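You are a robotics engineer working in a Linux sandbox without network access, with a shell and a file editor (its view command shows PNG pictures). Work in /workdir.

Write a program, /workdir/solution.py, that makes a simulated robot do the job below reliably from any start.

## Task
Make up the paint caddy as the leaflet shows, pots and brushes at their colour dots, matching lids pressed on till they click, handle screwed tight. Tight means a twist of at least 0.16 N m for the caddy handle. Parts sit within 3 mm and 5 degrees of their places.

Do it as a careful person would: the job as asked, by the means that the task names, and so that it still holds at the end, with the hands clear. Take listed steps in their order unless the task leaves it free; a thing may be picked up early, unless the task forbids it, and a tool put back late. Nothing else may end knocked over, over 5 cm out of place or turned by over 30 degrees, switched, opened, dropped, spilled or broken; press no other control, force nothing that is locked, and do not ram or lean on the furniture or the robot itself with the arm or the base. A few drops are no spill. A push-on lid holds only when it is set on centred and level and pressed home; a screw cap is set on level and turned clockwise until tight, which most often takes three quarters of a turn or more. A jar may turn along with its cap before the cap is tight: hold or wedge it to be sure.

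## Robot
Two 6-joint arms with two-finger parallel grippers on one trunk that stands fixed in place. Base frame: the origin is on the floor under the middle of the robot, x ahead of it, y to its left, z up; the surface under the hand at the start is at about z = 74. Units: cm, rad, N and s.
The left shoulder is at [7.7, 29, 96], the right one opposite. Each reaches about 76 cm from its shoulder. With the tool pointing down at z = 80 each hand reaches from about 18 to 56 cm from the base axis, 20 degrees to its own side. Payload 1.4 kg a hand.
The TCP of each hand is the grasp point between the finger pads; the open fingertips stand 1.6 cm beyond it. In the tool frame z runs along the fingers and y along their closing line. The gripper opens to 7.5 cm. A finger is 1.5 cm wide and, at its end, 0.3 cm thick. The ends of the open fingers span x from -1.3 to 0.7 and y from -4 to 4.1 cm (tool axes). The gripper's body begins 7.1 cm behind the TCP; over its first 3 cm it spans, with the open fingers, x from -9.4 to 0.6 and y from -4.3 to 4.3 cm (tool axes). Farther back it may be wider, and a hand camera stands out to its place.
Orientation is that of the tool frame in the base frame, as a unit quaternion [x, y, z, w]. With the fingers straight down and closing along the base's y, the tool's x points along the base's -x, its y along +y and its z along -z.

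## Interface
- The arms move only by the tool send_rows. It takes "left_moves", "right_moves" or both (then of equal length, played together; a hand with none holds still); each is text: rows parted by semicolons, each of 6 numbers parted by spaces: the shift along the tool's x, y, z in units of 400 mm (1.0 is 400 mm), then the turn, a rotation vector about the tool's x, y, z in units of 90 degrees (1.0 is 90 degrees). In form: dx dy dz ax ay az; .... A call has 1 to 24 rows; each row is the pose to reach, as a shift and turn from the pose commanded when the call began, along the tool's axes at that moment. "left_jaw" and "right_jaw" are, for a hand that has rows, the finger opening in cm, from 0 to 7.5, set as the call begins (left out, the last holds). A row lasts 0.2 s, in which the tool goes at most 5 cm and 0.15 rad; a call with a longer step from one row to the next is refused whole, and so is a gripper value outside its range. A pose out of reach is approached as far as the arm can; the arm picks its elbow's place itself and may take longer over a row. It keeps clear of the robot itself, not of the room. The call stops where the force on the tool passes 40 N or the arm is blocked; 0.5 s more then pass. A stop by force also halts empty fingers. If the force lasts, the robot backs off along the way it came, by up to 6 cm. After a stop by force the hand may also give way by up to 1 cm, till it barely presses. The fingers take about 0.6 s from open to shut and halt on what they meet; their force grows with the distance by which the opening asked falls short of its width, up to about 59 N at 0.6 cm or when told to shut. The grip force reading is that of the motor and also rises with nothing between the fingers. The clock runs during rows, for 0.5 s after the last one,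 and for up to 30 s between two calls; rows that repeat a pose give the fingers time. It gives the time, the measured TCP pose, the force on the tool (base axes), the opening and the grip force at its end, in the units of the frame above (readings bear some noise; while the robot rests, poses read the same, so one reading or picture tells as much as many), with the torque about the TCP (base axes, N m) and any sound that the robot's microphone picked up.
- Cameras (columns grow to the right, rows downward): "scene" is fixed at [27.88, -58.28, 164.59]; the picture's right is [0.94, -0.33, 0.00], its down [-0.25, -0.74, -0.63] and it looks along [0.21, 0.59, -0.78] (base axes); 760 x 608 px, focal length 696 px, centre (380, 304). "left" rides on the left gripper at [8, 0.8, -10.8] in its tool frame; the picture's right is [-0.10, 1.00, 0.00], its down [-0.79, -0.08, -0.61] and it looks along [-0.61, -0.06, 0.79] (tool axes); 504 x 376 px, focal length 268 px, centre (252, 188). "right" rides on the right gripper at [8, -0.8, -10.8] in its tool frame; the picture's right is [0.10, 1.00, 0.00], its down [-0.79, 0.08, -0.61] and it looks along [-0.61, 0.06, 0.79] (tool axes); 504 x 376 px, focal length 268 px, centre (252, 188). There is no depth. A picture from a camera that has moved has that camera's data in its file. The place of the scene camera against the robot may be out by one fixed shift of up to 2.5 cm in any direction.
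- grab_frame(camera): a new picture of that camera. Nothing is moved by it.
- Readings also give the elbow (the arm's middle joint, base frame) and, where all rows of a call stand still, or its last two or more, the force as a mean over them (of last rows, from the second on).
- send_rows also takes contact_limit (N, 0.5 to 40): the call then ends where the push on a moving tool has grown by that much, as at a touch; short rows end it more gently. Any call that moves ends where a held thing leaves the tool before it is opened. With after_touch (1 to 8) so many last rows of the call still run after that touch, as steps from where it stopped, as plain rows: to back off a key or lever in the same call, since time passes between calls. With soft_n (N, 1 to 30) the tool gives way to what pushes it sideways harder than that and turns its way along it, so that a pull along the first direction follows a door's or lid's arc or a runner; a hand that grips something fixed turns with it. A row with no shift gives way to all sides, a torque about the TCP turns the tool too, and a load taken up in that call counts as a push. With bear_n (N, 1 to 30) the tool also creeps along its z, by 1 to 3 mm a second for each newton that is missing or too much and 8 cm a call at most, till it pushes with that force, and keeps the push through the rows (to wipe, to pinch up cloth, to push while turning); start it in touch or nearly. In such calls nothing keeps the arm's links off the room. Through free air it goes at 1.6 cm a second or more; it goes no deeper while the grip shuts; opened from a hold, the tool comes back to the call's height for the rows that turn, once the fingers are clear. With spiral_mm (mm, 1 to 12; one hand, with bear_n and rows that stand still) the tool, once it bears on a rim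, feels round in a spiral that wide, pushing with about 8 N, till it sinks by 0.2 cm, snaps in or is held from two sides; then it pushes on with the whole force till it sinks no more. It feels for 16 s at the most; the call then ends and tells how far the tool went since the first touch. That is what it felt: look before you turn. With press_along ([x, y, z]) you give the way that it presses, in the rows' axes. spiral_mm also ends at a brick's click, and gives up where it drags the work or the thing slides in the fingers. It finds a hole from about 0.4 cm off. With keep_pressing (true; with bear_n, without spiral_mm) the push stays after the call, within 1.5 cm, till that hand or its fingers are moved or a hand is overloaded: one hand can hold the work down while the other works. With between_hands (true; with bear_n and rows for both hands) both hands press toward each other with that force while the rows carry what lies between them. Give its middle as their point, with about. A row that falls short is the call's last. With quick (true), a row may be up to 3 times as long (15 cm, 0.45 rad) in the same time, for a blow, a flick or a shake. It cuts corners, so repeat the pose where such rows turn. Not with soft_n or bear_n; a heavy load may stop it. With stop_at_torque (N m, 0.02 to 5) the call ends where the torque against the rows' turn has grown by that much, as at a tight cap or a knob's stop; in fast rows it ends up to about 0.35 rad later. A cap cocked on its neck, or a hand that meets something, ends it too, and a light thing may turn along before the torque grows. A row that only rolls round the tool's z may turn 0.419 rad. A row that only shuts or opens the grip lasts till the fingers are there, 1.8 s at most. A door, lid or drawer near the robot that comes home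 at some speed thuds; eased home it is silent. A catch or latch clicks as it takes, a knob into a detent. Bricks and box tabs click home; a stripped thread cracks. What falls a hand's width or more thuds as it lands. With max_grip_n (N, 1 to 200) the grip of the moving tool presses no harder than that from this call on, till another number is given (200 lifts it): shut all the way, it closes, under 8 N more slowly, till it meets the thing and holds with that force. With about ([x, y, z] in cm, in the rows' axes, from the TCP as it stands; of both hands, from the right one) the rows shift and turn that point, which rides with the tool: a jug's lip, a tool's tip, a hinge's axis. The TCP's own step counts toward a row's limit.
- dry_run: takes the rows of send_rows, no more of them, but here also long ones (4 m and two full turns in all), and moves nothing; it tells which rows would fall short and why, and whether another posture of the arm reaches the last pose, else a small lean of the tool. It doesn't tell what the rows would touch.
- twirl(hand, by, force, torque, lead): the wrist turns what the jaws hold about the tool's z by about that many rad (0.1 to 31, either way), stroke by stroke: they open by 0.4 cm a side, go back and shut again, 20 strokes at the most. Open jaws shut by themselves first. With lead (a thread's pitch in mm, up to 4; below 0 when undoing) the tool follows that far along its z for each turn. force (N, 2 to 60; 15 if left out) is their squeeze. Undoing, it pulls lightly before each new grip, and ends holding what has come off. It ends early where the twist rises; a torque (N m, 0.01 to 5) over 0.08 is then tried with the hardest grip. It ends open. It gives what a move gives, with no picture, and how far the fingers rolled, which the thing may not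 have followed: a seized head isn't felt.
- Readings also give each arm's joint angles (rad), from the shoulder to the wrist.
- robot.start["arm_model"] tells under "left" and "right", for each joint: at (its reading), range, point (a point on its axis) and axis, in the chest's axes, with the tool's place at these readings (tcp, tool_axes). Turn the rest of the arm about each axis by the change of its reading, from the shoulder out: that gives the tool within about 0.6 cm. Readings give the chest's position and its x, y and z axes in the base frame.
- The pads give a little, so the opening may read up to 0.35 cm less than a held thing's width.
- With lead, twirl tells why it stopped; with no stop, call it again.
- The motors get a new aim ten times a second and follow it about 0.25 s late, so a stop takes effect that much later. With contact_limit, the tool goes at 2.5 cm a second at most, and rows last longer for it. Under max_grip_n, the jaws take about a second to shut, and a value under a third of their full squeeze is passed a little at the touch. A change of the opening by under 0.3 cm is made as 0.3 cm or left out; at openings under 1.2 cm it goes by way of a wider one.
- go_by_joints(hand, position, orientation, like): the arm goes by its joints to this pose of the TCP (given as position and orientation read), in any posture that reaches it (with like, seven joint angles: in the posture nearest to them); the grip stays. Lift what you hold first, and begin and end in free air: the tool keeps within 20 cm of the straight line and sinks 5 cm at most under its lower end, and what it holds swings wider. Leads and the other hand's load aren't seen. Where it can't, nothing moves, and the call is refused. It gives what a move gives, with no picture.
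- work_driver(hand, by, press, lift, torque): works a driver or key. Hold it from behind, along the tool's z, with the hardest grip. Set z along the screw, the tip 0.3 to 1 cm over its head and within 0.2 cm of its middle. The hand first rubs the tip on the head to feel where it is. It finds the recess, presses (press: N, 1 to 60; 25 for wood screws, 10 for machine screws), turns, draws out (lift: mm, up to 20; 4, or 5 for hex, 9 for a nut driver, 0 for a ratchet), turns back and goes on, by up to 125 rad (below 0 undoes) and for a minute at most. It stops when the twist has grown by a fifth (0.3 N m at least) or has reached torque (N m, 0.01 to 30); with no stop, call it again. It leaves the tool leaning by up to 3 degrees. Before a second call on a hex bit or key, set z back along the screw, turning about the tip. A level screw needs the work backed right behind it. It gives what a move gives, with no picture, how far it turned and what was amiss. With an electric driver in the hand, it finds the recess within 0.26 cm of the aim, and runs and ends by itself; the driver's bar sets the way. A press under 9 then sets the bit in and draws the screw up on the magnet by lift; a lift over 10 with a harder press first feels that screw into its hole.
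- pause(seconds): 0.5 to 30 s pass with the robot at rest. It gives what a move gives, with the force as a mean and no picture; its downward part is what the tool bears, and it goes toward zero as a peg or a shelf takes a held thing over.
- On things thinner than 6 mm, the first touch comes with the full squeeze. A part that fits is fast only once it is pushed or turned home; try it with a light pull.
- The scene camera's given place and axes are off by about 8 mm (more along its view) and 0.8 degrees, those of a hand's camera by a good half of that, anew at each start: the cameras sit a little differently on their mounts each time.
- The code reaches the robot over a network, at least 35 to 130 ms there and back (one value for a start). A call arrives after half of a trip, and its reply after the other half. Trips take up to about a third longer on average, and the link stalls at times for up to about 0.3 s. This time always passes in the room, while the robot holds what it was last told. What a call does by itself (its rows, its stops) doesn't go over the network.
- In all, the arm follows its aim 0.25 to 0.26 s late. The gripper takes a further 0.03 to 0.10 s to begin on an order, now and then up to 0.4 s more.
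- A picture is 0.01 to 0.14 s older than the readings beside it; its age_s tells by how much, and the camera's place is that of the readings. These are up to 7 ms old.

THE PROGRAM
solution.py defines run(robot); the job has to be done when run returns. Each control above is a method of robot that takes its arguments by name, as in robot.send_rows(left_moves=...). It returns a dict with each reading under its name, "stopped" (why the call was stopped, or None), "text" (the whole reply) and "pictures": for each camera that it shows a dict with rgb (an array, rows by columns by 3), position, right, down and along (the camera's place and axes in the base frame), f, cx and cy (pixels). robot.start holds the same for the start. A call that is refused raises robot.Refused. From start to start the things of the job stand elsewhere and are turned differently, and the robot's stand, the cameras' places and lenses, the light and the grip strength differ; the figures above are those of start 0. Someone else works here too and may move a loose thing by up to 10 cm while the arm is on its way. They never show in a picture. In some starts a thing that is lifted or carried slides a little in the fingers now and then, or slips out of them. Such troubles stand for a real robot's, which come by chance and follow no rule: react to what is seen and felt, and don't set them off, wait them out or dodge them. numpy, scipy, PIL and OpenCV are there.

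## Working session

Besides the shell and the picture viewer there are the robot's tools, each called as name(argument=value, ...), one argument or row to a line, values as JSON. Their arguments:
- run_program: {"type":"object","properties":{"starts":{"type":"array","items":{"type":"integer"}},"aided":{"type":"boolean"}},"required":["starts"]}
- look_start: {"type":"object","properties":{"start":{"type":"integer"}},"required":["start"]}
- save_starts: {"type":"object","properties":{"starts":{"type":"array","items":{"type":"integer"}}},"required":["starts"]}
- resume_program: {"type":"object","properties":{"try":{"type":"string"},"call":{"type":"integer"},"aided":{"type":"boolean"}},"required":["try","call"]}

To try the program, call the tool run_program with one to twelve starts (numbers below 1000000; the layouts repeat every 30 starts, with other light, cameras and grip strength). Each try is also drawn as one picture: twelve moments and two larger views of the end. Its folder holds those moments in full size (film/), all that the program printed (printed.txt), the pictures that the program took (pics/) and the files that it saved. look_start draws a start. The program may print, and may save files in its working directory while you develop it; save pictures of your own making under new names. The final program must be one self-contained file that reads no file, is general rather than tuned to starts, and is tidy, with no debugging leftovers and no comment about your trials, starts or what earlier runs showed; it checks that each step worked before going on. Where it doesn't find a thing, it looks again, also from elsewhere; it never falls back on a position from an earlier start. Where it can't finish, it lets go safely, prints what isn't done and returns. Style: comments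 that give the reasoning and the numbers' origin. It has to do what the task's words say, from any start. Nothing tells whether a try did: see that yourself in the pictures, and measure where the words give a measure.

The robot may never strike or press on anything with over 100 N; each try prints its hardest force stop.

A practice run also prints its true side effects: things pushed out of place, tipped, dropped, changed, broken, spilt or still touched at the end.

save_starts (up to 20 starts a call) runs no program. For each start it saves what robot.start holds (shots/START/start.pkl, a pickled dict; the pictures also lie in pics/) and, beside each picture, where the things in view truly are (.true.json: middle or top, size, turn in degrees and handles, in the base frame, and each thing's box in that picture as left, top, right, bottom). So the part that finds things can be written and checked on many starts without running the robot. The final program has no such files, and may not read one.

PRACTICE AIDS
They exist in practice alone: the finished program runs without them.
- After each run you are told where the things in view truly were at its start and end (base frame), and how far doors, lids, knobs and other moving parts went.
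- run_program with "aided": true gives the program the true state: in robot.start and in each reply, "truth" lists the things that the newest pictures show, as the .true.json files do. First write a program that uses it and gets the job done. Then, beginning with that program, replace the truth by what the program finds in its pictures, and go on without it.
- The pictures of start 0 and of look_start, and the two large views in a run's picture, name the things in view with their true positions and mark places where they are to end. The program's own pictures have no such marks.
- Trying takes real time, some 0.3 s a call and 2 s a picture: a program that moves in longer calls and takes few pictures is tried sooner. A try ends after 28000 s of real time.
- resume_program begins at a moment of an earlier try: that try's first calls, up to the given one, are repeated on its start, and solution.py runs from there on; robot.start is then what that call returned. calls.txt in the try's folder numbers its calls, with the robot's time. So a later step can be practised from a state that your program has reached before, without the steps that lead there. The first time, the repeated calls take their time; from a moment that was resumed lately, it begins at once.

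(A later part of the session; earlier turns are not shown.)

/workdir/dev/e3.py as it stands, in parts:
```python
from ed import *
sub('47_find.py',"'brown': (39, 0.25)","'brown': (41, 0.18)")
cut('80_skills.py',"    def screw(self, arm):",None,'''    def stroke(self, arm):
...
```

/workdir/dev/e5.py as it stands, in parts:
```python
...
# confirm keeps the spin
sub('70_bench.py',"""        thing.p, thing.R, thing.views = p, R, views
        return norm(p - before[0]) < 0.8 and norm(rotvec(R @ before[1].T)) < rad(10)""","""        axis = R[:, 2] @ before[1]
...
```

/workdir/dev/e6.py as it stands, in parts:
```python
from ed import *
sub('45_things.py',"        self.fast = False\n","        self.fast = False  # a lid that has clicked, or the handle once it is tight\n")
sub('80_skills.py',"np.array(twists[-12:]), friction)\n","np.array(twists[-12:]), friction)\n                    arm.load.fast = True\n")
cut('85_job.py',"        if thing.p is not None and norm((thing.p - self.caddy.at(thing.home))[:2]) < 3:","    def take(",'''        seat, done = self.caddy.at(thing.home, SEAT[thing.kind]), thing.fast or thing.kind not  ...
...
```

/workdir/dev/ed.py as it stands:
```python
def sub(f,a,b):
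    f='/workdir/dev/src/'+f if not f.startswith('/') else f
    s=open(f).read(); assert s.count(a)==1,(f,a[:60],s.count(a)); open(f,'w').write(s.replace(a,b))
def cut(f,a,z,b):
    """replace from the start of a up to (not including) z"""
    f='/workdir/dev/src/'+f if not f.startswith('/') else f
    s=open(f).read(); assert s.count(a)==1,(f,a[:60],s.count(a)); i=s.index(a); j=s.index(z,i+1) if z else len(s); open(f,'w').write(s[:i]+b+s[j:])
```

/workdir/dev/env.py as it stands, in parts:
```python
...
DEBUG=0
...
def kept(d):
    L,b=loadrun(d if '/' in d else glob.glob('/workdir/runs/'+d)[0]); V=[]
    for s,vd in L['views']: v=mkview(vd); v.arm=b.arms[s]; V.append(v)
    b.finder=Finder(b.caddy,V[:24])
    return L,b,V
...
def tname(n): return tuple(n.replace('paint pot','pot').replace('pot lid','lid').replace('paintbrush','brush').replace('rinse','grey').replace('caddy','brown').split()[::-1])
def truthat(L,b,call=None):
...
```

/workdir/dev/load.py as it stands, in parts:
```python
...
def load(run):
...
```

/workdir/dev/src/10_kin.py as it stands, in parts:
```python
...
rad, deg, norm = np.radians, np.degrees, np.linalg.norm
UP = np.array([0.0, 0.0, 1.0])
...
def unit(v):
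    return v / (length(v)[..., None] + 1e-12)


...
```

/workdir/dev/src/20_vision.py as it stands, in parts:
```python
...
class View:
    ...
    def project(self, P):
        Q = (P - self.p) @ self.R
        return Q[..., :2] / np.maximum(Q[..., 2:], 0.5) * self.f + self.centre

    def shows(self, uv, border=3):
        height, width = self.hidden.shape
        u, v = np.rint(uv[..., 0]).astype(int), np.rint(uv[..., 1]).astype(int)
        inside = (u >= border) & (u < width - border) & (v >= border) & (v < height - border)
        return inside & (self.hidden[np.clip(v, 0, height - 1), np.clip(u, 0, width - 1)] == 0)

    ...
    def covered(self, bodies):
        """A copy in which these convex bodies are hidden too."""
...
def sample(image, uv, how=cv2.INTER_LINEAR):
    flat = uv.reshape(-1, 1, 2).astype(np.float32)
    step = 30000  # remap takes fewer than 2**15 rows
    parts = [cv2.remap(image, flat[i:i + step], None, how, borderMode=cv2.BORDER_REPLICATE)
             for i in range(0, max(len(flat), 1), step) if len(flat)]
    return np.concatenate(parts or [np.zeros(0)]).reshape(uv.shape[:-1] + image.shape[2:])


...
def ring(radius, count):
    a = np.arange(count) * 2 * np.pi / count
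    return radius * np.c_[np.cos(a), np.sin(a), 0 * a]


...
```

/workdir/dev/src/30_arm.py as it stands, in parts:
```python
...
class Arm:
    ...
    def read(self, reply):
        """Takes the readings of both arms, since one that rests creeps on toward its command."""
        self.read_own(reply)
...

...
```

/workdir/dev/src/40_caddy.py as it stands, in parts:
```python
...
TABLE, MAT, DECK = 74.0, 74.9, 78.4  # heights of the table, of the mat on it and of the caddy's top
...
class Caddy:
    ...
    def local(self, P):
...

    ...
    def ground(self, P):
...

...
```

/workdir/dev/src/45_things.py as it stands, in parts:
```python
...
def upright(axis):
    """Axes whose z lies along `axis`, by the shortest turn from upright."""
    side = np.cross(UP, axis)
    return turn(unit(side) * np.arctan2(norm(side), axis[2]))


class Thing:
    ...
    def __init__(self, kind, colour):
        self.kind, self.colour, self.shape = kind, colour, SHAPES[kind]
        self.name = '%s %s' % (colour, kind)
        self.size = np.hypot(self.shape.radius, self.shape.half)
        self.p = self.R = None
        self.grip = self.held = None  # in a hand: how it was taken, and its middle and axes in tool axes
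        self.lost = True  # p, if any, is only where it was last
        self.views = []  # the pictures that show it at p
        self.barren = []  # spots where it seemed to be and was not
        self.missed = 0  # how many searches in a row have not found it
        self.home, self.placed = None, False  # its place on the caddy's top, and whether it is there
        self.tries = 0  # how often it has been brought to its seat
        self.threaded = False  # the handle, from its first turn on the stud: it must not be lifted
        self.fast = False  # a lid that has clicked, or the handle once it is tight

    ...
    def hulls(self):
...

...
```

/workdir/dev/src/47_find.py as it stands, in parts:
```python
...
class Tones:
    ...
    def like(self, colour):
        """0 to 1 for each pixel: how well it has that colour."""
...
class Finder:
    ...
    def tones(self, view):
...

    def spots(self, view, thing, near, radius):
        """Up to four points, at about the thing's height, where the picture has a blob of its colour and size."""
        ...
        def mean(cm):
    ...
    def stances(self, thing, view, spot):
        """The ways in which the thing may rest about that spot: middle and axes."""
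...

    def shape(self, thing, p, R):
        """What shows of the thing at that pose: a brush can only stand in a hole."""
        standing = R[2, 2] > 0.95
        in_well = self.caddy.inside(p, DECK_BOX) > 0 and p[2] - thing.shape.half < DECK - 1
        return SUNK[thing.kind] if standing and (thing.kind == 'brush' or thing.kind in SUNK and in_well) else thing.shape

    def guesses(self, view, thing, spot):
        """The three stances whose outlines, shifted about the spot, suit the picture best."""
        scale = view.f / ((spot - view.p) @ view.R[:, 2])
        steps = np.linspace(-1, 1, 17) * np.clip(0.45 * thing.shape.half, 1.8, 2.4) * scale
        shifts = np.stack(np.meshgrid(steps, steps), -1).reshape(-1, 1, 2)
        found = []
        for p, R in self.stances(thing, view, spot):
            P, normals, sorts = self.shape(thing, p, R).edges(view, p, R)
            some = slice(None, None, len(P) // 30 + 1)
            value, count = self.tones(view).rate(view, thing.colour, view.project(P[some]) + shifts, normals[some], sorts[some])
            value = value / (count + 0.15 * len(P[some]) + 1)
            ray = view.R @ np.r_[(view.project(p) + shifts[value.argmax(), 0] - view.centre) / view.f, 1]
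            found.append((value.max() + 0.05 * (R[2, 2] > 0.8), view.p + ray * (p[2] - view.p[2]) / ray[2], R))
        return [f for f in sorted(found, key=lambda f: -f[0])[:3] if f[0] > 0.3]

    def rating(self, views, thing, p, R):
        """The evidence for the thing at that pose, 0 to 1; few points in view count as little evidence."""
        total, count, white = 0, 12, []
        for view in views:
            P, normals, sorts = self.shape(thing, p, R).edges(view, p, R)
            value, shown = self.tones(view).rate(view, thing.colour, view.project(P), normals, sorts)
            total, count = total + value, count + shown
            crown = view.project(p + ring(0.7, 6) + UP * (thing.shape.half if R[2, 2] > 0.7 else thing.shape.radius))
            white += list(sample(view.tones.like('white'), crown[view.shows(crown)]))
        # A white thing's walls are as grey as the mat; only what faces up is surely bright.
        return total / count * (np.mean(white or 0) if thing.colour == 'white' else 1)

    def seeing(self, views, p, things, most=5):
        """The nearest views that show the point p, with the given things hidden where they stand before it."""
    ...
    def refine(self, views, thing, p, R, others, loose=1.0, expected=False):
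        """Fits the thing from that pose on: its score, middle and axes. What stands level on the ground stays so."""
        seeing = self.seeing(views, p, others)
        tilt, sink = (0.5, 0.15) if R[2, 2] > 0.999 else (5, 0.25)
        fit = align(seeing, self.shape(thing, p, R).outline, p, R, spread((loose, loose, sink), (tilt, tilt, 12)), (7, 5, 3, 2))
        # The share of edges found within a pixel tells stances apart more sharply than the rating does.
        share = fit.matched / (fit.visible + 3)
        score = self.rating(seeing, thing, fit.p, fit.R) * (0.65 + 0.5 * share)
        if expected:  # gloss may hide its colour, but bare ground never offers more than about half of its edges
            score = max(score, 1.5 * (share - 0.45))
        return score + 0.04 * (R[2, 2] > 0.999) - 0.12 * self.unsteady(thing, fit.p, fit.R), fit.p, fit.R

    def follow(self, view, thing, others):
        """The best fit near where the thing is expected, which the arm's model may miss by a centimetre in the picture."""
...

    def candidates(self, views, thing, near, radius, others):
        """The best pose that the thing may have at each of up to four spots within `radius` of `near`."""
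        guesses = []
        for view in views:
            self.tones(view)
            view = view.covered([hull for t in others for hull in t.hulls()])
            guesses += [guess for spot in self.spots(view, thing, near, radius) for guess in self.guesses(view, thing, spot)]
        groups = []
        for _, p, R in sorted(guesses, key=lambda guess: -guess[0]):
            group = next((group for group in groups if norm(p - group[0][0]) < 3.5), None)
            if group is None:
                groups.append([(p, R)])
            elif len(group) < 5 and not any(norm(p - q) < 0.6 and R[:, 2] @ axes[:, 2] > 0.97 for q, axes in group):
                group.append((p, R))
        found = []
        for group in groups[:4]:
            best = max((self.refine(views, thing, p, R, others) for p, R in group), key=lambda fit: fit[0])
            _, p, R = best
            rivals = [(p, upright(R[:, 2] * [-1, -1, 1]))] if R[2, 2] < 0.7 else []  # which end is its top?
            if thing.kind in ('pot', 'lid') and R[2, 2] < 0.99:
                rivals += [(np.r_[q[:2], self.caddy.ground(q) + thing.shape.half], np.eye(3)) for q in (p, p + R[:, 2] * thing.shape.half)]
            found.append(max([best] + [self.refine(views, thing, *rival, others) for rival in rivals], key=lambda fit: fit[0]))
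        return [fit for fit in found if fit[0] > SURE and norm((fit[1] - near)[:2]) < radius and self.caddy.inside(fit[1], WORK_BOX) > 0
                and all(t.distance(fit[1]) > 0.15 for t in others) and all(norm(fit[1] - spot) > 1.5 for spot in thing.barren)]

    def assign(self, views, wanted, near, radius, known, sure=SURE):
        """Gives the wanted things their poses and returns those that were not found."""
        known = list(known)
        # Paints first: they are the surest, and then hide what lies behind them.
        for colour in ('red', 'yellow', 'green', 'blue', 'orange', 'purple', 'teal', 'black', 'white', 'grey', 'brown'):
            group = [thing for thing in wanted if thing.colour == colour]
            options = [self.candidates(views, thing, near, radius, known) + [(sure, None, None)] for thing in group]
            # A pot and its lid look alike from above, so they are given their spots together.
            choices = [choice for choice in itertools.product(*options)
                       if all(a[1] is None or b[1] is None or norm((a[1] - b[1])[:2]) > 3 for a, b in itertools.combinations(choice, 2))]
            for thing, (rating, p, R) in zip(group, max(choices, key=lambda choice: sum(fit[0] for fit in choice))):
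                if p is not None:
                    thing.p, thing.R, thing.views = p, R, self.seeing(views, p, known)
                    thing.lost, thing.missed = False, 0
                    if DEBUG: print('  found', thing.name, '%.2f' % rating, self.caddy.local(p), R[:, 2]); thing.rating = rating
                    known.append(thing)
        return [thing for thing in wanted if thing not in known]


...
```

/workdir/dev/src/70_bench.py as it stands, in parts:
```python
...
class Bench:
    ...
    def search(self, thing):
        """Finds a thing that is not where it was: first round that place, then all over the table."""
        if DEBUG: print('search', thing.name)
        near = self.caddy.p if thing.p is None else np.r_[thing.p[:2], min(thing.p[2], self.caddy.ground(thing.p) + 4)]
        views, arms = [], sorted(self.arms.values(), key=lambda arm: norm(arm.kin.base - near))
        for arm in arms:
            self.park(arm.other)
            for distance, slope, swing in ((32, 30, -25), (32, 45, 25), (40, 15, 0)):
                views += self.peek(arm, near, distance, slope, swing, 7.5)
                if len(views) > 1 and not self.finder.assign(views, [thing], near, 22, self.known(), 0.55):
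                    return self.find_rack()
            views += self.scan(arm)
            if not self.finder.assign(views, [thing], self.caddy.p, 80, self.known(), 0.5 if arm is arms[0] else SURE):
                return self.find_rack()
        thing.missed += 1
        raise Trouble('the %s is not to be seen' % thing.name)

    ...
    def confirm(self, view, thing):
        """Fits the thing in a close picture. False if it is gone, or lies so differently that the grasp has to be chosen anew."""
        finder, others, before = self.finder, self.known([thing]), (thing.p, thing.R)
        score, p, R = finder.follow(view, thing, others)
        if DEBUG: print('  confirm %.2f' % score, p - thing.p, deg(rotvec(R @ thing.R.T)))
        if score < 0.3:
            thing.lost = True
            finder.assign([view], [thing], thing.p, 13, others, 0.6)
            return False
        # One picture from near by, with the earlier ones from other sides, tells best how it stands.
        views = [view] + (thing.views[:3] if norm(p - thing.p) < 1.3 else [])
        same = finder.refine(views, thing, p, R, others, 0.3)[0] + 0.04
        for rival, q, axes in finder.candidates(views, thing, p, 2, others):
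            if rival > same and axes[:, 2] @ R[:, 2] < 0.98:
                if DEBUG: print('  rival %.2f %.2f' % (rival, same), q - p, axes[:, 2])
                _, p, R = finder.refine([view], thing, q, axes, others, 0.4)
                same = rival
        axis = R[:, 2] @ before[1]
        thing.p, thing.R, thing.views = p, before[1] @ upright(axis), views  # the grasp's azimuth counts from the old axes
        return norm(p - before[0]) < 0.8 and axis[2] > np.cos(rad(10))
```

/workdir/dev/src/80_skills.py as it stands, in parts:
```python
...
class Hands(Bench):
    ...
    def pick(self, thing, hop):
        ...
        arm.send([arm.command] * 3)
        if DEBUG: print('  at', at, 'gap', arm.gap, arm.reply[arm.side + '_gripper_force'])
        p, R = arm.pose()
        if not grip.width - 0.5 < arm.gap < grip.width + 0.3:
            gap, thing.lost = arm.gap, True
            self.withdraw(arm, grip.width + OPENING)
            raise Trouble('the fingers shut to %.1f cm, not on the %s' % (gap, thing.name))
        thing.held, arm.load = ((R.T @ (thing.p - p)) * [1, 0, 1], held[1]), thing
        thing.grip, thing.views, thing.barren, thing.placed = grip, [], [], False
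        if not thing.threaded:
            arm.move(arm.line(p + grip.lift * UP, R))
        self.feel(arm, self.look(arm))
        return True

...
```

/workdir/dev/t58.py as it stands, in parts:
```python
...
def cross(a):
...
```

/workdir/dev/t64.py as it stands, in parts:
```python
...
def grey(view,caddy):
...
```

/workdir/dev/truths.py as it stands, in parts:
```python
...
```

View /workdir/v/m.png

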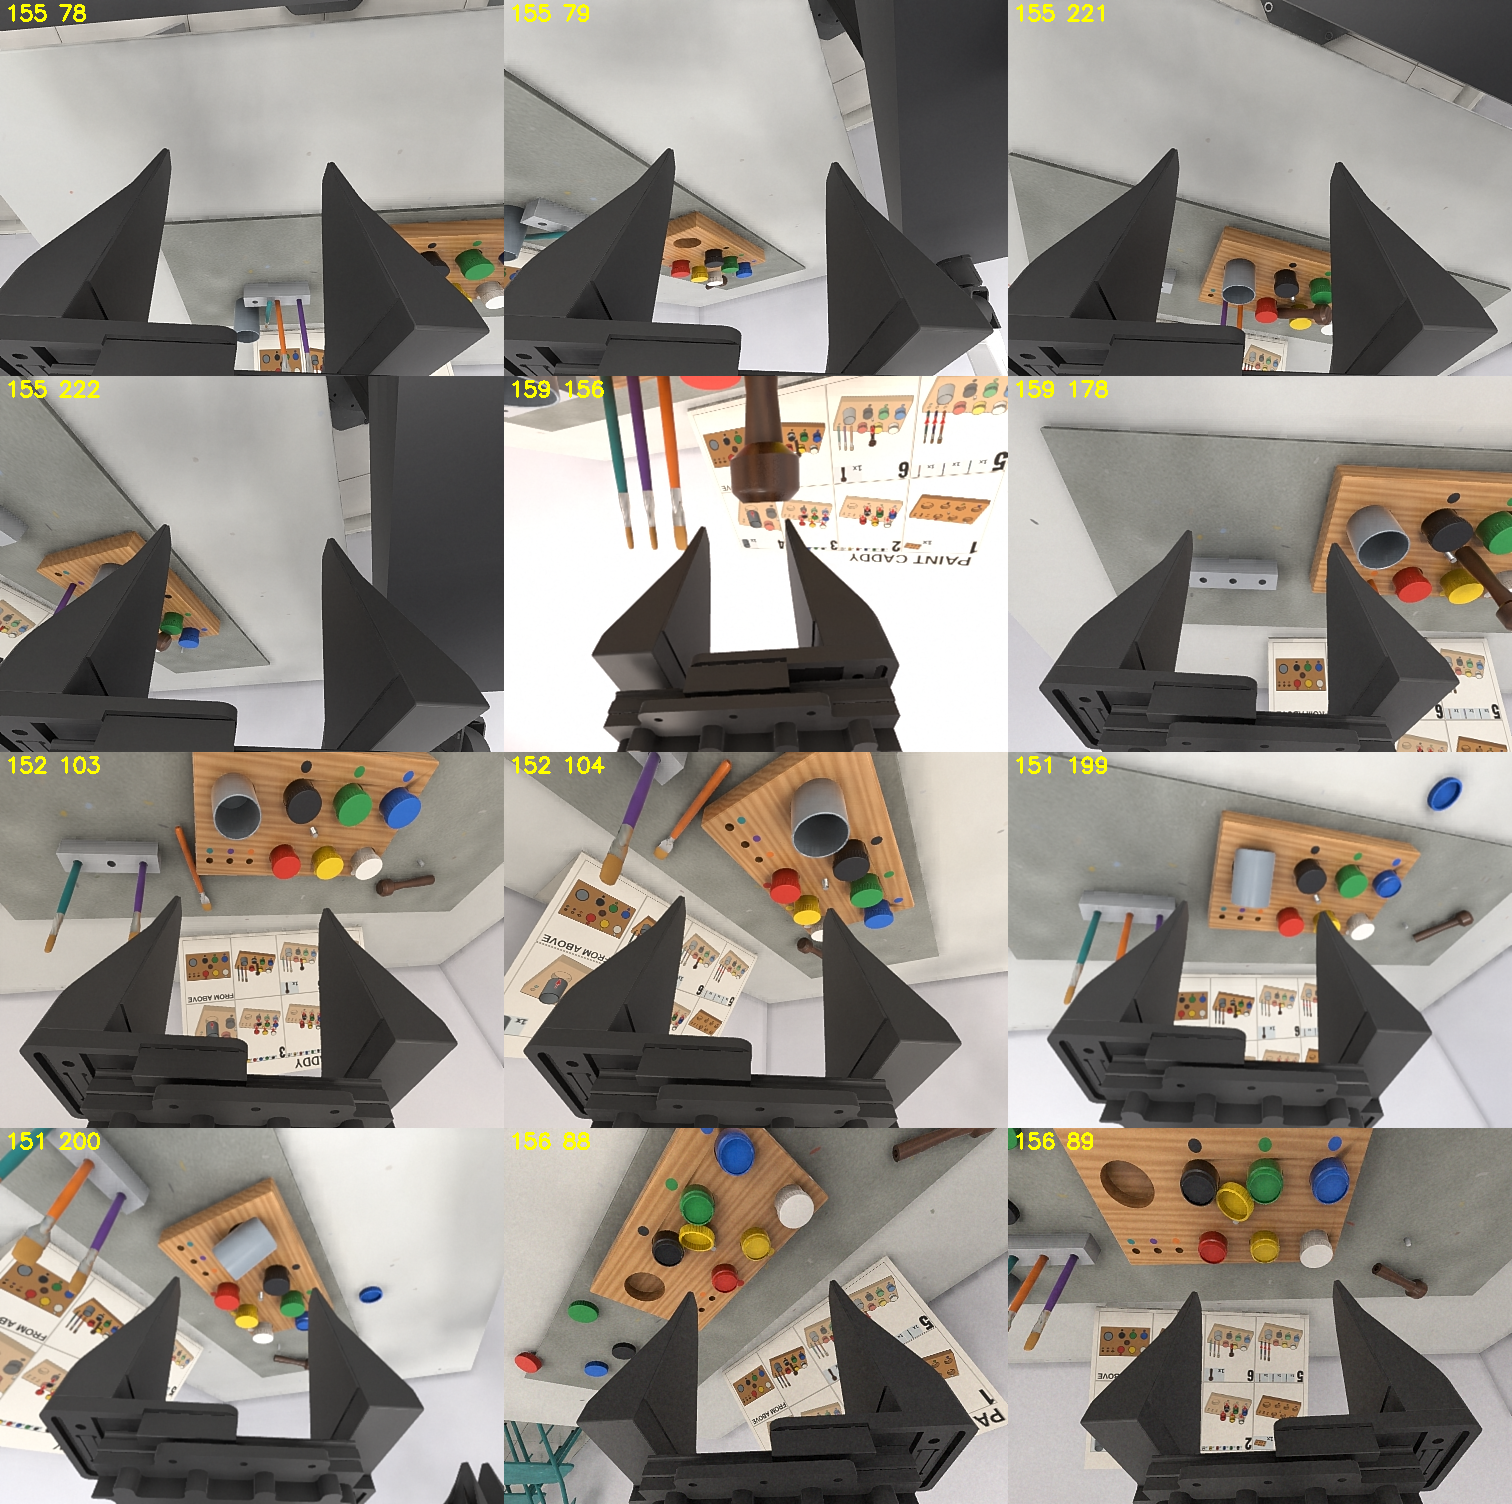

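```bash
cd /workdir/dev; cat src/20_vision.py | sed -n 1,128p; cat src/10_kin.py | sed -n 1,62p; cat ed.py
```

```text
# ---------------------------------------------------------------- pictures

class View:
    """A picture with the place of its camera; `hidden` marks the pixels that fingers or other things cover."""

    def __init__(self, picture, p=None, R=None):
        if R is None:
            p = np.array(picture['position'])
            R = Rotation.from_matrix(np.c_[picture['right'], picture['down'], picture['along']]).as_matrix()
        self.p, self.R, self.f = p, R, picture['f']
        self.centre = np.array([picture['cx'], picture['cy']]) - 0.5  # array indices count pixel middles
        self.rgb = picture['rgb'].astype(np.float32)
        self.hidden = np.zeros(self.rgb.shape[:2], np.uint8)

    def project(self, P):
        Q = (P - self.p) @ self.R
        return Q[..., :2] / np.maximum(Q[..., 2:], 0.5) * self.f + self.centre

    def shows(self, uv, border=3):
        height, width = self.hidden.shape
        u, v = np.rint(uv[..., 0]).astype(int), np.rint(uv[..., 1]).astype(int)
        inside = (u >= border) & (u < width - border) & (v >= border) & (v < height - border)
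        return inside & (self.hidden[np.clip(v, 0, height - 1), np.clip(u, 0, width - 1)] == 0)

    def cover(self, P, grow=3):
        """Hides what lies behind the convex body round the points P."""
        hull = cv2.convexHull(np.rint(self.project(P)).astype(np.int32))
        cv2.fillConvexPoly(self.hidden, hull, 1)
        cv2.polylines(self.hidden, [hull], True, 1, 2 * grow)

    def covered(self, bodies):
        """A copy in which these convex bodies are hidden too."""
        other = copy.copy(self)
        other.hidden = self.hidden.copy()
        for P in bodies:
            if ((P - self.p) @ self.R[:, 2]).min() > 1:
                other.cover(P)
        return other

    def seen_from(self, p, R):
        """A copy whose camera is given in the frame with origin p and axes R."""
        other = copy.copy(self)
        other.p, other.R = (self.p - p) @ R, R.T @ self.R
        return other

    def normals(self, P, tangents):
        """Unit normals in the picture of curves through P, on the right hand of their tangents."""
        t = unit(self.project(P + 0.01 * tangents) - self.project(P))
        return np.c_[-t[:, 1], t[:, 0]]


def sample(image, uv, how=cv2.INTER_LINEAR):
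    flat = uv.reshape(-1, 1, 2).astype(np.float32)
    step = 30000  # remap takes fewer than 2**15 rows
    parts = [cv2.remap(image, flat[i:i + step], None, how, borderMode=cv2.BORDER_REPLICATE)
             for i in range(0, max(len(flat), 1), step) if len(flat)]
    return np.concatenate(parts or [np.zeros(0)]).reshape(uv.shape[:-1] + image.shape[2:])


# Brightness and two opponent colours. Brightness counts less, as shade and shadow make edges in it alone.
OPPONENT = np.array([[0.577, 0.577, 0.577], [0.707, -0.707, 0], [0.408, 0.408, -0.816]]) * [[0.45], [1], [1]]


def find_edges(view, uv, normals, reach, tint):
    """How far along each normal the best edge lies (px) and its step; `tint` is the colour step looked for, if known."""
    s = np.arange(-reach - 1, reach + 1.01, 0.5)
    profile = sample(view.rgb, uv[:, None] + s[:, None] * normals[:, None], cv2.INTER_CUBIC)
    step = profile[:, 2:] - profile[:, :-2]
    step = norm(step @ OPPONENT.T, axis=2) if tint is None else np.einsum('ijk,ik->ij', step, tint)
    s = s[1:-1]
    peak = (step[:, 1:-1] >= step[:, 2:]) & (step[:, 1:-1] >= step[:, :-2])
    k = ((step * np.exp(-0.5 * (s / reach) ** 2))[:, 1:-1] * peak).argmax(1) + 1
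    i = np.arange(len(k))
    a, b, c = step[i, k - 1], step[i, k], step[i, k + 1]
    return s[k] + np.clip(0.25 * (a - c) / np.minimum(a - 2 * b + c, -1e-6), -0.25, 0.25), b * peak[i, k - 1]


Fit = collections.namedtuple('Fit', 'p R information matched visible')


def align(views, outline, p, R, prior, reaches, faint=4):
    """Shifts and turns a rigid model till its outline lies on the edges in the pictures.

    outline(view, p, R) gives points, their normals in the picture and their colour steps. `prior` is the inverse
    covariance of the shift (cm) and turn (rad) from where it begins. Edges are sought `reaches` px away, round by round.
    """
    p0, R0, information, matched, visible = p, R, prior, 0, 0
    for reach in reaches:
        slopes, misses, visible = [np.zeros((0, 6))], [np.zeros(0)], 0
        for view in views:
            P, normals, tint = outline(view, p, R)
            uv, depth = view.project(P), (P - view.p) @ view.R[:, 2]
            keep = view.shows(uv) & (depth > 2)
            if not keep.any():
                continue
            P, normals, uv, depth = P[keep], normals[keep], uv[keep], depth[keep]
            miss, step = find_edges(view, uv, normals, reach, None if tint is None else tint[keep])
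            push = np.c_[normals * view.f, -np.sum(normals * (uv - view.centre), 1)] / depth[:, None] @ view.R.T
            slopes.append(np.c_[push, np.cross(P - p, push)][step > faint])
            misses.append(miss[step > faint])
            visible += len(P)
        J, miss = np.vstack(slopes), np.concatenate(misses)
        drift, x = np.r_[p - p0, rotvec(R @ R0.T)], np.zeros(6)
        for scale in (reach / 2, reach / 3, reach / 4, reach / 5):
            # Neighbouring edge points share their errors, so each counts as good to 0.8 px and no better.
            weight = 1 / (1 + ((miss - J @ x) / scale) ** 2) / max(0.8, reach / 4) ** 2
            information = (J.T * weight) @ J + prior
            x = np.linalg.solve(information, (J.T * weight) @ miss - prior @ drift)
        p, R = p + x[:3], turn(x[3:]) @ R
        matched = int(np.sum(np.abs(miss - J @ x) < 0.8))
    return Fit(p, R, information - prior, matched, visible)


def spread(shift, angle):
    """The prior for `align` from standard deviations in cm and degrees, each one number or three."""
    return np.diag(1 / np.r_[np.broadcast_to(shift, 3), rad(np.broadcast_to(angle, 3))] ** 2)


def ring(radius, count):
    a = np.arange(count) * 2 * np.pi / count
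    return radius * np.c_[np.cos(a), np.sin(a), 0 * a]


# ---------------------------------------------------------------- the gripper's shape

# One finger in tool axes as (x, distance outward from its pad, z), measured from its outline in the pictures.
import collections
import copy
import itertools

import cv2
import numpy as np
from scipy import ndimage
from scipy.optimize import least_squares, linear_sum_assignment
from scipy.spatial.transform import Rotation

rad, deg, norm = np.radians, np.degrees, np.linalg.norm
UP = np.array([0.0, 0.0, 1.0])


# ---------------------------------------------------------------- geometry

def rot(axis, angle):
    """Rotation matrices about 'x', 'y' or 'z', for any array of angles."""
    angle = np.asarray(angle, float)
    i = 'xyz'.index(axis)
    j, k = (i + 1) % 3, (i + 2) % 3
    R = np.zeros(angle.shape + (3, 3))
    R[..., i, i] = 1
    R[..., j, j] = R[..., k, k] = np.cos(angle)
    R[..., k, j] = np.sin(angle)
    R[..., j, k] = -np.sin(angle)
    return R


def turn(vector):
    return Rotation.from_rotvec(vector).as_matrix()


def rotvec(R):
    return Rotation.from_matrix(R).as_rotvec()


def length(v):
    return np.sqrt(np.einsum('...i,...i', v, v))


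def unit(v):
    return v / (length(v)[..., None] + 1e-12)


def apply(R, v):
    return np.einsum('...ij,...j->...i', R, v)


def aim(heading, pitch, roll=0):
    """Tool axes for fingers that lean from straight down by `pitch` toward `heading` (degrees)."""
    return rot('z', rad(heading)) @ rot('y', -rad(pitch)) @ rot('x', rad(roll)) @ np.diag([-1.0, 1.0, -1.0])


class Kinematics:
    """The arm as a turntable, three parallel hinges and a two-axis wrist, sized from the robot's own arm model."""

    JOINTS = [0, 1, 3, 4, 5, 6]  # the third of the seven readings is a dummy

    def __init__(self, model, chest):
        at = np.array(model['at'])[self.JOINTS]
        point = np.array(model['point'])[self.JOINTS] + chest
def sub(f,a,b):
    f='/workdir/dev/src/'+f if not f.startswith('/') else f
    s=open(f).read(); assert s.count(a)==1,(f,a[:60],s.count(a)); open(f,'w').write(s.replace(a,b))
def cut(f,a,z,b):
    """replace from the start of a up to (not including) z"""
    f='/workdir/dev/src/'+f if not f.startswith('/') else f
    s=open(f).read(); assert s.count(a)==1,(f,a[:60],s.count(a)); i=s.index(a); j=s.index(z,i+1) if z else len(s); open(f,'w').write(s[:i]+b+s[j:])
```

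```bash
cd /workdir/dev; cat > t75.py <<'E'
from env import *
# gather crops of lids / pots / beakers with their true way up
out=[]
for d in sorted(glob.glob('/workdir/runs/028*'))+sorted(glob.glob('/workdir/runs/025*'))[:4]:
    L,b,V=kept(d); T={}; k=0
    for i,v in enumerate(V):
        while k<v.call:
            for t in L['log'][k]['r'].get('truth') or []:
                if 'block' not in t['name']: T[tname(t['name'])]=t
            k+=1
        if i<24: continue
        known=[]
        for key,(p,R,lost,pl) in v.things.items():
            th=b.things[key]; th.p,th.R=p,R
            if p is not None and not lost and not (v.load and v.load[:2]==key): known.append(th)
        for th in known:
            key=(th.kind,th.colour)
            if th.kind not in('lid','pot','beaker') or key not in T or v.things[key][3] or th.R[2,2]<.9: continue
            if norm(th.p-v.p)>42 or (th.p-v.p)@v.R[:,2]<6 or not v.shows(v.project(th.p+ring(2.5,8))).all(): continue
            if T[key]['tilt']<20 and (i+len(th.colour))%3: continue
            others=[t for t in known if t is not th]
            sc,p,R=b.finder.follow(v,th,others)
            if sc<.55: continue
            w=b.finder.seeing([v],p,others)
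            if not w: continue
            w=w[0]; r=th.shape.rim[0]; top=p+R[:,2]*th.shape.half
            uv=w.project(top+np.vstack([ring(r*f,32) for f in np.arange(.05,1.06,.1)])@R.T)
            if not w.shows(uv).all(): continue
            out.append(dict(run=d[-3:],i=i,key=key,tilt=T[key]['tilt'],cos=unit(v.p-top)@R[:,2],dist=norm(v.p-top),sc=sc,rgb=sample(cv2.GaussianBlur(v.rgb,(0,0),.8),uv).reshape(11,32,3)/b.finder.grey[v.arm]))
    print(d,len(out),flush=True)
pickle.dump(out,open('t75.pkl','wb'))
E
timeout 570 python t75.py
```

```text
/workdir/runs/028_start150 47
/workdir/runs/028_start151 71
/workdir/runs/028_start152 82
/workdir/runs/028_start155 92
/workdir/runs/028_start156 125
/workdir/runs/028_start157 143
/workdir/runs/028_start158 189
/workdir/runs/028_start159 210
/workdir/runs/025_start142 224
/workdir/runs/025_start143 236
/workdir/runs/025_start144 249
/workdir/runs/025_start145 265
```

```bash
cd /workdir/dev; cat > t76.py <<'E'
import pickle,numpy as np,collections
np.set_printoptions(precision=2,suppress=True,linewidth=220)
D=pickle.load(open('t75.pkl','rb'))
G=collections.defaultdict(list)
for d in D:
    x=d['rgb'].mean(-1)
    a=x[:8].ravel(); m=(np.percentile(a,92)-np.percentile(a,8))/np.median(a)
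    a=x[:9].ravel(); m2=(np.percentile(a,92)-np.percentile(a,8))/np.median(a)
    G[d['key'][0],d['tilt']>90,d['key'][1]].append((d['cos'],m,m2,d['dist']))
for k in sorted(G):
    X=np.array(sorted(G[k])); print(k,len(X)); print('  cos',X[:24,0]); print('  m  ',X[:24,1]); print('  m2 ',X[:24,2])
E
python t76.py
```

```text
('beaker', False, 'grey') 12
  cos [-0.01  0.01  0.02  0.09  0.17  0.17  0.22  0.28  0.36  0.52  0.52  0.59]
  m   [0.07 0.08 0.1  0.42 0.32 0.14 0.28 0.37 0.27 0.38 0.37 0.52]
  m2  [0.08 0.09 0.11 0.53 0.4  0.17 0.3  0.42 0.29 0.43 0.4  0.57]
('lid', False, 'black') 39
  cos [0.2  0.21 0.23 0.24 0.24 0.24 0.26 0.27 0.28 0.28 0.29 0.29 0.3  0.3  0.31 0.31 0.35 0.36 0.36 0.37 0.37 0.38 0.38 0.39]
  m   [0.13 0.04 0.05 0.05 0.02 0.07 0.05 0.09 0.09 0.07 0.09 0.07 0.07 0.13 0.04 0.07 0.07 0.08 0.08 0.08 0.15 0.05 0.1  0.05]
  m2  [0.15 0.06 0.06 0.06 0.04 0.08 0.07 0.1  0.1  0.08 0.1  0.08 0.09 0.16 0.06 0.08 0.08 0.08 0.08 0.08 0.17 0.07 0.11 0.05]
('lid', False, 'blue') 15
  cos [0.21 0.26 0.26 0.28 0.28 0.31 0.31 0.32 0.32 0.33 0.33 0.34 0.35 0.86 0.86]
  m   [0.04 0.03 0.05 0.02 0.03 0.03 0.07 0.03 0.04 0.03 0.04 0.06 0.05 0.02 0.02]
  m2  [0.05 0.03 0.09 0.03 0.03 0.03 0.08 0.04 0.05 0.04 0.04 0.07 0.05 0.02 0.02]
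('lid', False, 'green') 15
  cos [0.49 0.5  0.56 0.62 0.65 0.69 0.7  0.77 0.78 0.78 0.78 0.83 0.83 0.9  0.9 ]
  m   [0.04 0.07 0.05 0.04 0.04 0.06 0.04 0.09 0.09 0.02 0.02 0.03 0.04 0.02 0.03]
  m2  [0.05 0.07 0.06 0.05 0.04 0.07 0.06 0.11 0.1  0.02 0.02 0.04 0.04 0.02 0.03]
('lid', False, 'red') 15
  cos [0.19 0.2  0.23 0.25 0.31 0.36 0.36 0.4  0.43 0.46 0.5  0.5  0.74 0.76 0.86]
  m   [0.05 0.02 0.03 0.02 0.05 0.12 0.05 0.02 0.02 0.08 0.05 0.05 0.03 0.02 0.04]
  m2  [0.1  0.06 0.07 0.03 0.06 0.13 0.07 0.03 0.02 0.09 0.06 0.05 0.03 0.02 0.05]
('lid', False, 'white') 13
  cos [0.37 0.54 0.59 0.67 0.69 0.7  0.73 0.89 0.89 0.93 0.95 0.98 0.99]
  m   [0.04 0.02 0.02 0.07 0.04 0.05 0.07 0.01 0.01 0.01 0.   0.   0.01]
  m2  [0.05 0.03 0.03 0.08 0.04 0.05 0.08 0.01 0.01 0.01 0.   0.   0.01]
('lid', False, 'yellow') 19
  cos [0.31 0.34 0.4  0.41 0.42 0.43 0.46 0.46 0.47 0.47 0.47 0.48 0.49 0.49 0.71 0.73 0.74 0.74 0.74]
  m   [0.12 0.02 0.02 0.02 0.01 0.01 0.02 0.02 0.02 0.04 0.03 0.03 0.04 0.01 0.03 0.02 0.01 0.01 0.02]
  m2  [0.13 0.03 0.02 0.03 0.02 0.02 0.02 0.02 0.02 0.05 0.03 0.03 0.05 0.02 0.03 0.02 0.02 0.01 0.03]
('lid', True, 'black') 15
  cos [0.23 0.3  0.31 0.32 0.32 0.32 0.54 0.61 0.62 0.62 0.62 0.63 0.8  0.91 0.95]
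  m   [2.74 3.47 2.99 3.29 3.15 1.82 0.99 0.85 0.92 1.01 0.94 0.92 0.85 0.36 0.2 ]
  m2  [4.14 3.91 3.59 3.38 3.27 1.98 1.   0.86 0.94 1.04 0.94 0.92 0.74 0.38 0.33]
('lid', True, 'blue') 12
  cos [0.45 0.46 0.73 0.75 0.75 0.77 0.81 0.81 0.83 0.87 0.87 0.88]
  m   [0.69 0.56 0.57 0.55 0.45 0.59 0.47 0.44 0.52 0.43 0.44 0.37]
  m2  [0.67 0.58 0.61 0.56 0.43 0.66 0.42 0.41 0.52 0.4  0.42 0.35]
('lid', True, 'green') 19
  cos [0.39 0.39 0.4  0.4  0.49 0.5  0.51 0.56 0.57 0.64 0.65 0.72 0.73 0.75 0.8  0.83 0.83 0.9  0.91]
  m   [1.04 1.12 0.69 0.79 0.85 0.85 0.86 0.89 0.96 0.69 0.76 0.52 0.55 0.61 0.63 0.5  0.58 0.4  0.29]
  m2  [1.01 1.07 0.79 0.84 0.86 0.88 0.89 0.88 0.96 0.7  0.75 0.52 0.53 0.56 0.62 0.46 0.52 0.39 0.36]
('lid', True, 'yellow') 7
  cos [0.23 0.23 0.63 0.67 0.69 0.71 0.74]
  m   [0.44 0.21 0.52 0.63 0.56 0.44 0.48]
  m2  [0.65 0.42 0.52 0.67 0.58 0.43 0.53]
('pot', False, 'black') 16
  cos [0.07 0.16 0.38 0.43 0.49 0.49 0.5  0.61 0.66 0.66 0.68 0.68 0.68 0.69 0.7  0.76]
  m   [0.37 0.51 1.1  0.88 0.8  0.86 0.74 0.69 0.41 0.36 0.73 0.31 0.44 0.53 0.54 0.25]
  m2  [0.42 0.68 1.12 0.9  0.85 0.87 0.76 0.8  0.45 0.45 0.85 0.37 0.7  0.8  0.84 0.5 ]
('pot', False, 'blue') 30
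  cos [0.09 0.15 0.21 0.32 0.35 0.41 0.44 0.45 0.46 0.47 0.51 0.53 0.54 0.59 0.61 0.61 0.61 0.64 0.64 0.66 0.66 0.66 0.68 0.69]
  m   [0.27 0.34 0.55 0.55 0.55 0.52 0.56 0.49 0.43 0.46 0.38 0.41 0.4  0.34 0.37 0.36 0.33 0.26 0.24 0.39 0.31 0.26 0.34 0.32]
  m2  [0.31 0.4  0.56 0.55 0.56 0.58 0.64 0.56 0.45 0.57 0.46 0.54 0.49 0.48 0.53 0.5  0.47 0.31 0.35 0.52 0.42 0.38 0.49 0.45]
('pot', False, 'green') 14
  cos [0.18 0.3  0.31 0.54 0.54 0.61 0.68 0.69 0.76 0.76 0.82 0.83 0.83 0.94]
  m   [0.69 0.69 0.86 0.48 0.37 0.21 0.32 0.37 0.2  0.17 0.26 0.15 0.13 0.21]
  m2  [0.69 0.7  0.86 0.68 0.51 0.34 0.46 0.53 0.27 0.28 0.41 0.17 0.16 0.23]
('pot', False, 'red') 9
  cos [0.48 0.48 0.5  0.54 0.54 0.55 0.55 0.55 0.58]
  m   [0.53 0.59 0.55 0.48 0.52 0.5  0.44 0.5  0.45]
  m2  [0.61 0.6  0.63 0.57 0.67 0.6  0.53 0.63 0.54]
('pot', False, 'white') 10
  cos [0.08 0.23 0.24 0.38 0.38 0.47 0.68 0.68 0.73 0.73]
  m   [0.16 0.54 0.62 0.44 0.41 0.32 0.24 0.25 0.14 0.17]
  m2  [0.17 0.54 0.62 0.43 0.43 0.43 0.31 0.33 0.19 0.23]
('pot', False, 'yellow') 5
  cos [0.1  0.32 0.61 0.76 0.88]
  m   [0.2  0.6  0.32 0.15 0.15]
  m2  [0.24 0.61 0.52 0.19 0.19]
```

```bash
cd /workdir/dev; cp -r src src_v2; python - <<'E'
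from ed import *
sub('20_vision.py',"""    return radius * np.c_[np.cos(a), np.sin(a), 0 * a]
""","""    return radius * np.c_[np.cos(a), np.sin(a), 0 * a]


def sphere(count):
    \"\"\"Unit vectors spread evenly, each a golden angle on from the last.\"\"\"
    z, a = 1 - (2 * np.arange(count) + 1) / count, 2.4 * np.arange(count)
    return np.c_[np.sqrt(1 - z ** 2) * np.cos(a), np.sqrt(1 - z ** 2) * np.sin(a), z]
""")
sub('45_things.py',"""    side = np.cross(UP, axis)
""","""    side = np.cross(UP, axis) + [1e-7, 0, 0]  # for upside down, any side will do
""")
sub('45_things.py',"""        self.barren = []  # spots where it seemed to be and was not
""","""        self.fallen = False  # it has been lost since it was last taken, so it may lie any way up and on anything
""")
sub('80_skills.py',"thing.grip, thing.views, thing.barren, thing.placed = grip, [], [], False","thing.grip, thing.views, thing.fallen, thing.placed = grip, [], False, False")
sub('47_find.py',""" > 0.15 for t in others) and all(norm(fit[1] - spot) > 1.5 for spot in thing.barren)]""",""" > 0.15 for t in others)]""")
sub('47_find.py','''    def shape(self, thing, p, R):''','''    def tumbled(self, views, thing, view, spot):
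        """Stances in all directions, at the point on the line of sight to that spot where all pictures best show its colour."""
        P = view.p + (spot - view.p) * ((np.arange(TABLE + 0.5, DECK + 7, 0.4) - view.p[2]) / (spot - view.p)[2])[:, None]
        evidence = np.zeros(len(P))
        for other in views:
            uv = other.project(P[:, None] + 0.7 * sphere(14))
            evidence += np.mean(sample(self.tones(other).like(thing.colour), uv) * other.shows(uv), 1)
        p = P[ndimage.gaussian_filter1d(evidence, 2).argmax()]
        return [(p + 2.4 * (thing.kind == 'brush') * axis, upright(axis)) for axis in sphere(300 if thing.shape.half > 5 else 100)]

    def righted(self, views, thing, p, R):
        """The axes R, or those the other way up if the end in view looks so. Across a closed end the brightness
        varies by under 0.15 of itself, across an open one by over 0.3 (0.15 in a pot seen from straight above)."""
        signs = []
        for view in views * bool(thing.shape.rim):
            cos = unit(view.p - p) @ R[:, 2]
            disc = np.vstack([ring(share * thing.shape.rim[0], 24) for share in np.arange(0.05, 0.9, 0.1)])
            uv = view.project(p + (disc + np.sign(cos) * thing.shape.half * UP) @ R.T)
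            if 0.25 < abs(cos) < 0.92 and view.shows(uv).all():
                dark, middle, bright = np.percentile(sample(self.tones(view).channels[0].astype(np.float32), uv), (8, 50, 92))
                # A lid is open at its foot, the others at their top.
                signs.append(np.clip((bright - dark) / (middle + 0.01) - 0.2, -0.15, 0.15) * np.sign(cos) * (-1 if thing.kind == 'lid' else 1))
        return R * [1, -1, -1] if np.mean(signs or 0) < -0.07 else R

    def shape(self, thing, p, R):''')
sub('47_find.py',"""    def guesses(self, view, thing, spot):
        \"\"\"The three stances whose""","""    def guesses(self, view, thing, spot, stances):
        \"\"\"The three stances whose""")
sub('47_find.py',"for p, R in self.stances(thing, view, spot):\n            P, normals","for p, R in stances:\n            P, normals")
sub('47_find.py',"(thing.shape.half if R[2, 2] > 0.7 else thing.shape.radius))","(thing.shape.half if abs(R[2, 2]) > 0.7 else thing.shape.radius))")
sub('47_find.py',"""        tilt, sink = (0.5, 0.15) if R[2, 2] > 0.999 else (5, 0.25)
""","""        level = abs(R[2, 2]) > 0.999
        tilt, sink = (0.5, 0.15) if level else (10, 0.7 * loose) if thing.fallen else (5, 0.25)
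""")
sub('47_find.py',"return score + 0.04 * (R[2, 2] > 0.999) - ","return score + 0.04 * level - ")
cut('47_find.py',"    def candidates(self","        groups = []",'''    def candidates(self, views, thing, near, radius, others):
        """The best pose that the thing may have at each of up to four spots within `radius` of `near`."""
        for view in views:
            self.tones(view)
        guesses, free = [], [view.covered([hull for t in others for hull in t.hulls()]) for view in views]
        for view in free:
            for spot in self.spots(view, thing, near, radius):
                guesses += self.guesses(view, thing, spot, self.stances(thing, view, spot))
                if thing.fallen and len(views) > 1:
                    guesses += self.guesses(view, thing, spot, self.tumbled(free, thing, view, spot))
''')
sub('47_find.py',"elif len(group) < 5 and","elif len(group) < (9 if thing.fallen else 5) and")
sub('47_find.py',"""            found.append(max([best] + [self.refine(views, thing, *rival, others) for rival in rivals], key=lambda fit: fit[0]))
""","""            score, p, R = max([best] + [self.refine(views, thing, *rival, others) for rival in rivals], key=lambda fit: fit[0])
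            found.append((score, p, self.righted(self.seeing(views, p, others), thing, p, R) if thing.fallen else R))
""")
sub('47_find.py',"""rivals = [(p, upright(R[:, 2] * [-1, -1, 1]))] if R[2, 2] < 0.7 else []""","""rivals = [(p, upright(R[:, 2] * [-1, -1, -1 if thing.fallen else 1]))] if R[2, 2] < 0.7 else []""")
sub('70_bench.py',"""        if DEBUG: print('search', thing.name)
""","""        if DEBUG: print('search', thing.name)
        thing.fallen = True
""")
sub('70_bench.py',"""        axis = R[:, 2] @ before[1]
""","""        if thing.fallen:
            R = finder.righted(finder.seeing(views, p, others), thing, p, R)
        axis = R[:, 2] @ before[1]
""")
E
cat > t77.py <<'E'
from env import *
import re
for d in sorted(glob.glob('/workdir/runs/'+sys.argv[1])):
    L,b,V=kept(d); txt=open(d+'/out.txt').read(); seen=set()
    for m in re.finditer(r'search (\w+) (\w+)\n\s*\[v(\d+)',txt):
        key=(m[2],m[1]); i=int(m[3])
        if key in seen or len(sys.argv)>2 and key[0] not in sys.argv[2]: continue
        seen.add(key)
        v=V[i]; known=[]
        for k,(p,R,lost,pl) in v.things.items():
            th=b.things[k]; th.p,th.R=p,R
            if p is not None and not lost and k!=key: known.append(th)
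        th=b.things[key]; th.fallen=True; near=np.r_[th.p[:2],min(th.p[2],b.caddy.ground(th.p)+4)]
        tr=truthat(L,b,V[i+1].call).get(key)
        for n,c,r,s in ((2,near,22,.55),(3,near,22,.55),(9,b.caddy.p,80,.5),(18,b.caddy.p,80,.35)):
            vs=[w for w in V[i:i+n] if w.things[key][2]]
            t0=time.time(); miss=b.finder.assign(vs,[th],c,r,known,s); dt=time.time()-t0
            if not miss: break
        print(d[-3:],key,i,len(vs),'MISS' if miss else ('%.2f'%th.rating if hasattr(th,'rating') else '',b.caddy.local(th.p),'tilt %.0f'%deg(np.arccos(np.clip(th.R[2,2],-1,1)))),'| true',tr and (b.caddy.local(tr['p']),tr['tilt']),'%.0fs'%dt,flush=True)
E
sed -i "s/if DEBUG: print('  found', thing.name, '%.2f' % rating, self.caddy.local(p), R\[:, 2\]); thing.rating = rating/if DEBUG or setattr(thing, 'rating', rating): print('  found', thing.name, '%.2f' % rating, self.caddy.local(p), R[:, 2])/" src/47_find.py
(timeout 560 python t77.py '028_start15[0-5]' > /tmp/a.txt 2>&1 &) ; timeout 560 python t77.py '028_start15[6-9]' > /tmp/b.txt 2>&1; sleep 5; cat /tmp/a.txt /tmp/b.txt
```

```text
150 ('pot', 'red') 29 2 ('0.90', array([ 7.67, -3.5 ,  1.72]), 'tilt 94') | true (array([ 7.7, -3.5,  1.7]), 91) 1s
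150 ('lid', 'white') 92 18 ('0.94', array([ -4.91, -28.65,  -2.9 ]), 'tilt 0') | true (array([ -4.9, -28.6,  -3. ]), 0) 9s
151 ('lid', 'white') 53 9 ('0.95', array([1.3 , 1.87, 1.46]), 'tilt 32') | true (array([1.3, 1.9, 1.4]), 33) 5s
151 ('lid', 'blue') 81 2 ('0.95', array([0.91, 2.49, 0.56]), 'tilt 180') | true (array([0.9, 2.5, 0.4]), 180) 0s
151 ('beaker', 'grey') 199 18 ('0.81', array([ -3.08, -13.97,   1.62]), 'tilt 60') | true (array([ -3.1, -14. ,   1.5]), 62) 11s
152 ('pot', 'white') 44 2 ('0.94', array([ 5.26, 16.17, -1.5 ]), 'tilt 90') | true (array([ 5.4, 16.1, -1.7]), 90) 2s
152 ('pot', 'black') 56 2 ('0.58', array([-6.72, 30.72, -1.47]), 'tilt 0') | true (array([-6.8, 30.7, -1.4]), 0) 1s
152 ('brush', 'orange') 103 2 ('0.92', array([  5.75, -19.8 ,  -2.91]), 'tilt 90') | true (array([ 10.5, -18.5,  -3. ]), 90) 1s
152 ('handle', 'brown') 144 2 ('0.82', array([-0.  , 23.48, -1.88]), 'tilt 87') | true None 2s
155 ('brush', 'teal') 78 9 ('0.77', array([  8.28, -31.03,  -0.09]), 'tilt 77') | true (array([ 12.8, -31.3,  -1.2]), 103) 2s
156 ('pot', 'red') 29 9 ('0.72', array([-18.92,  28.11,  -2.33]), 'tilt 0') | true (array([-18.9,  28.1,  -2.3]), 0) 3s
156 ('pot', 'yellow') 47 9 ('0.81', array([-9.56, 17.61, -1.56]), 'tilt 180') | true (array([-9.5, 17.6, -1.4]), 0) 3s
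156 ('lid', 'yellow') 88 2 ('0.75', array([-2.39, -3.08,  1.34]), 'tilt 149') | true (array([-2.4, -3.1,  1.3]), 152) 0s
156 ('lid', 'blue') 230 2 ('0.84', array([-0.33, -0.57,  0.56]), 'tilt 0') | true (array([-0.2, -0.6,  0.4]), 180) 0s
157 ('pot', 'black') 42 9 ('0.68', array([ 0.89, 28.25, -1.43]), 'tilt 178') | true (array([ 1. , 28.2, -1.4]), 0) 5s
157 ('pot', 'blue') 64 2 ('0.85', array([-0.14, 13.01, -1.63]), 'tilt 88') | true (array([-0.2, 13. , -1.7]), 90) 1s
157 ('lid', 'blue') 88 9 ('1.00', array([ -4.56, -40.76,  -2.9 ]), 'tilt 0') | true (array([ -4.5, -40.7,  -3. ]), 0) 2s
158 ('lid', 'red') 74 2 ('0.92', array([  1.28, -14.08,   0.41]), 'tilt 0') | true (array([  1.2, -14.1,   0.4]), 0) 0s
158 ('lid', 'green') 89 9 ('0.76', array([ -5.95, -22.74,  -3.38]), 'tilt 171') | true (array([ -6.2, -22.5,  -3. ]), 180) 1s
158 ('lid', 'black') 99 2 ('0.91', array([ -8.33, -38.08,  -2.89]), 'tilt 0') | true (array([ -8.3, -38. ,  -3. ]), 0) 1s
158 ('beaker', 'grey') 172 9 ('0.82', array([ 14.68, -40.11,  -0.25]), 'tilt 1') | true (array([ 14.5, -40.1,  -0.2]), 0) 6s
159 ('lid', 'red') 64 18 ('1.00', array([-18.47, -36.87,  -3.88]), 'tilt 0') | true (array([-18.5, -36.9,  -3.9]), 0) 2s
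159 ('lid', 'blue') 91 18 ('0.98', array([ -0.38, -41.4 ,  -2.94]), 'tilt 0') | true (array([ -0.4, -41.4,  -3. ]), 0) 2s
159 ('lid', 'green') 118 2 ('0.89', array([-19.36,  -8.21,  -3.94]), 'tilt 0') | true (array([-19.3,  -8.1,  -3.9]), 0) 0s
159 ('handle', 'brown') 178 18 MISS | true (array([10.7, 25.3, -2.2]), 86) 4s
```

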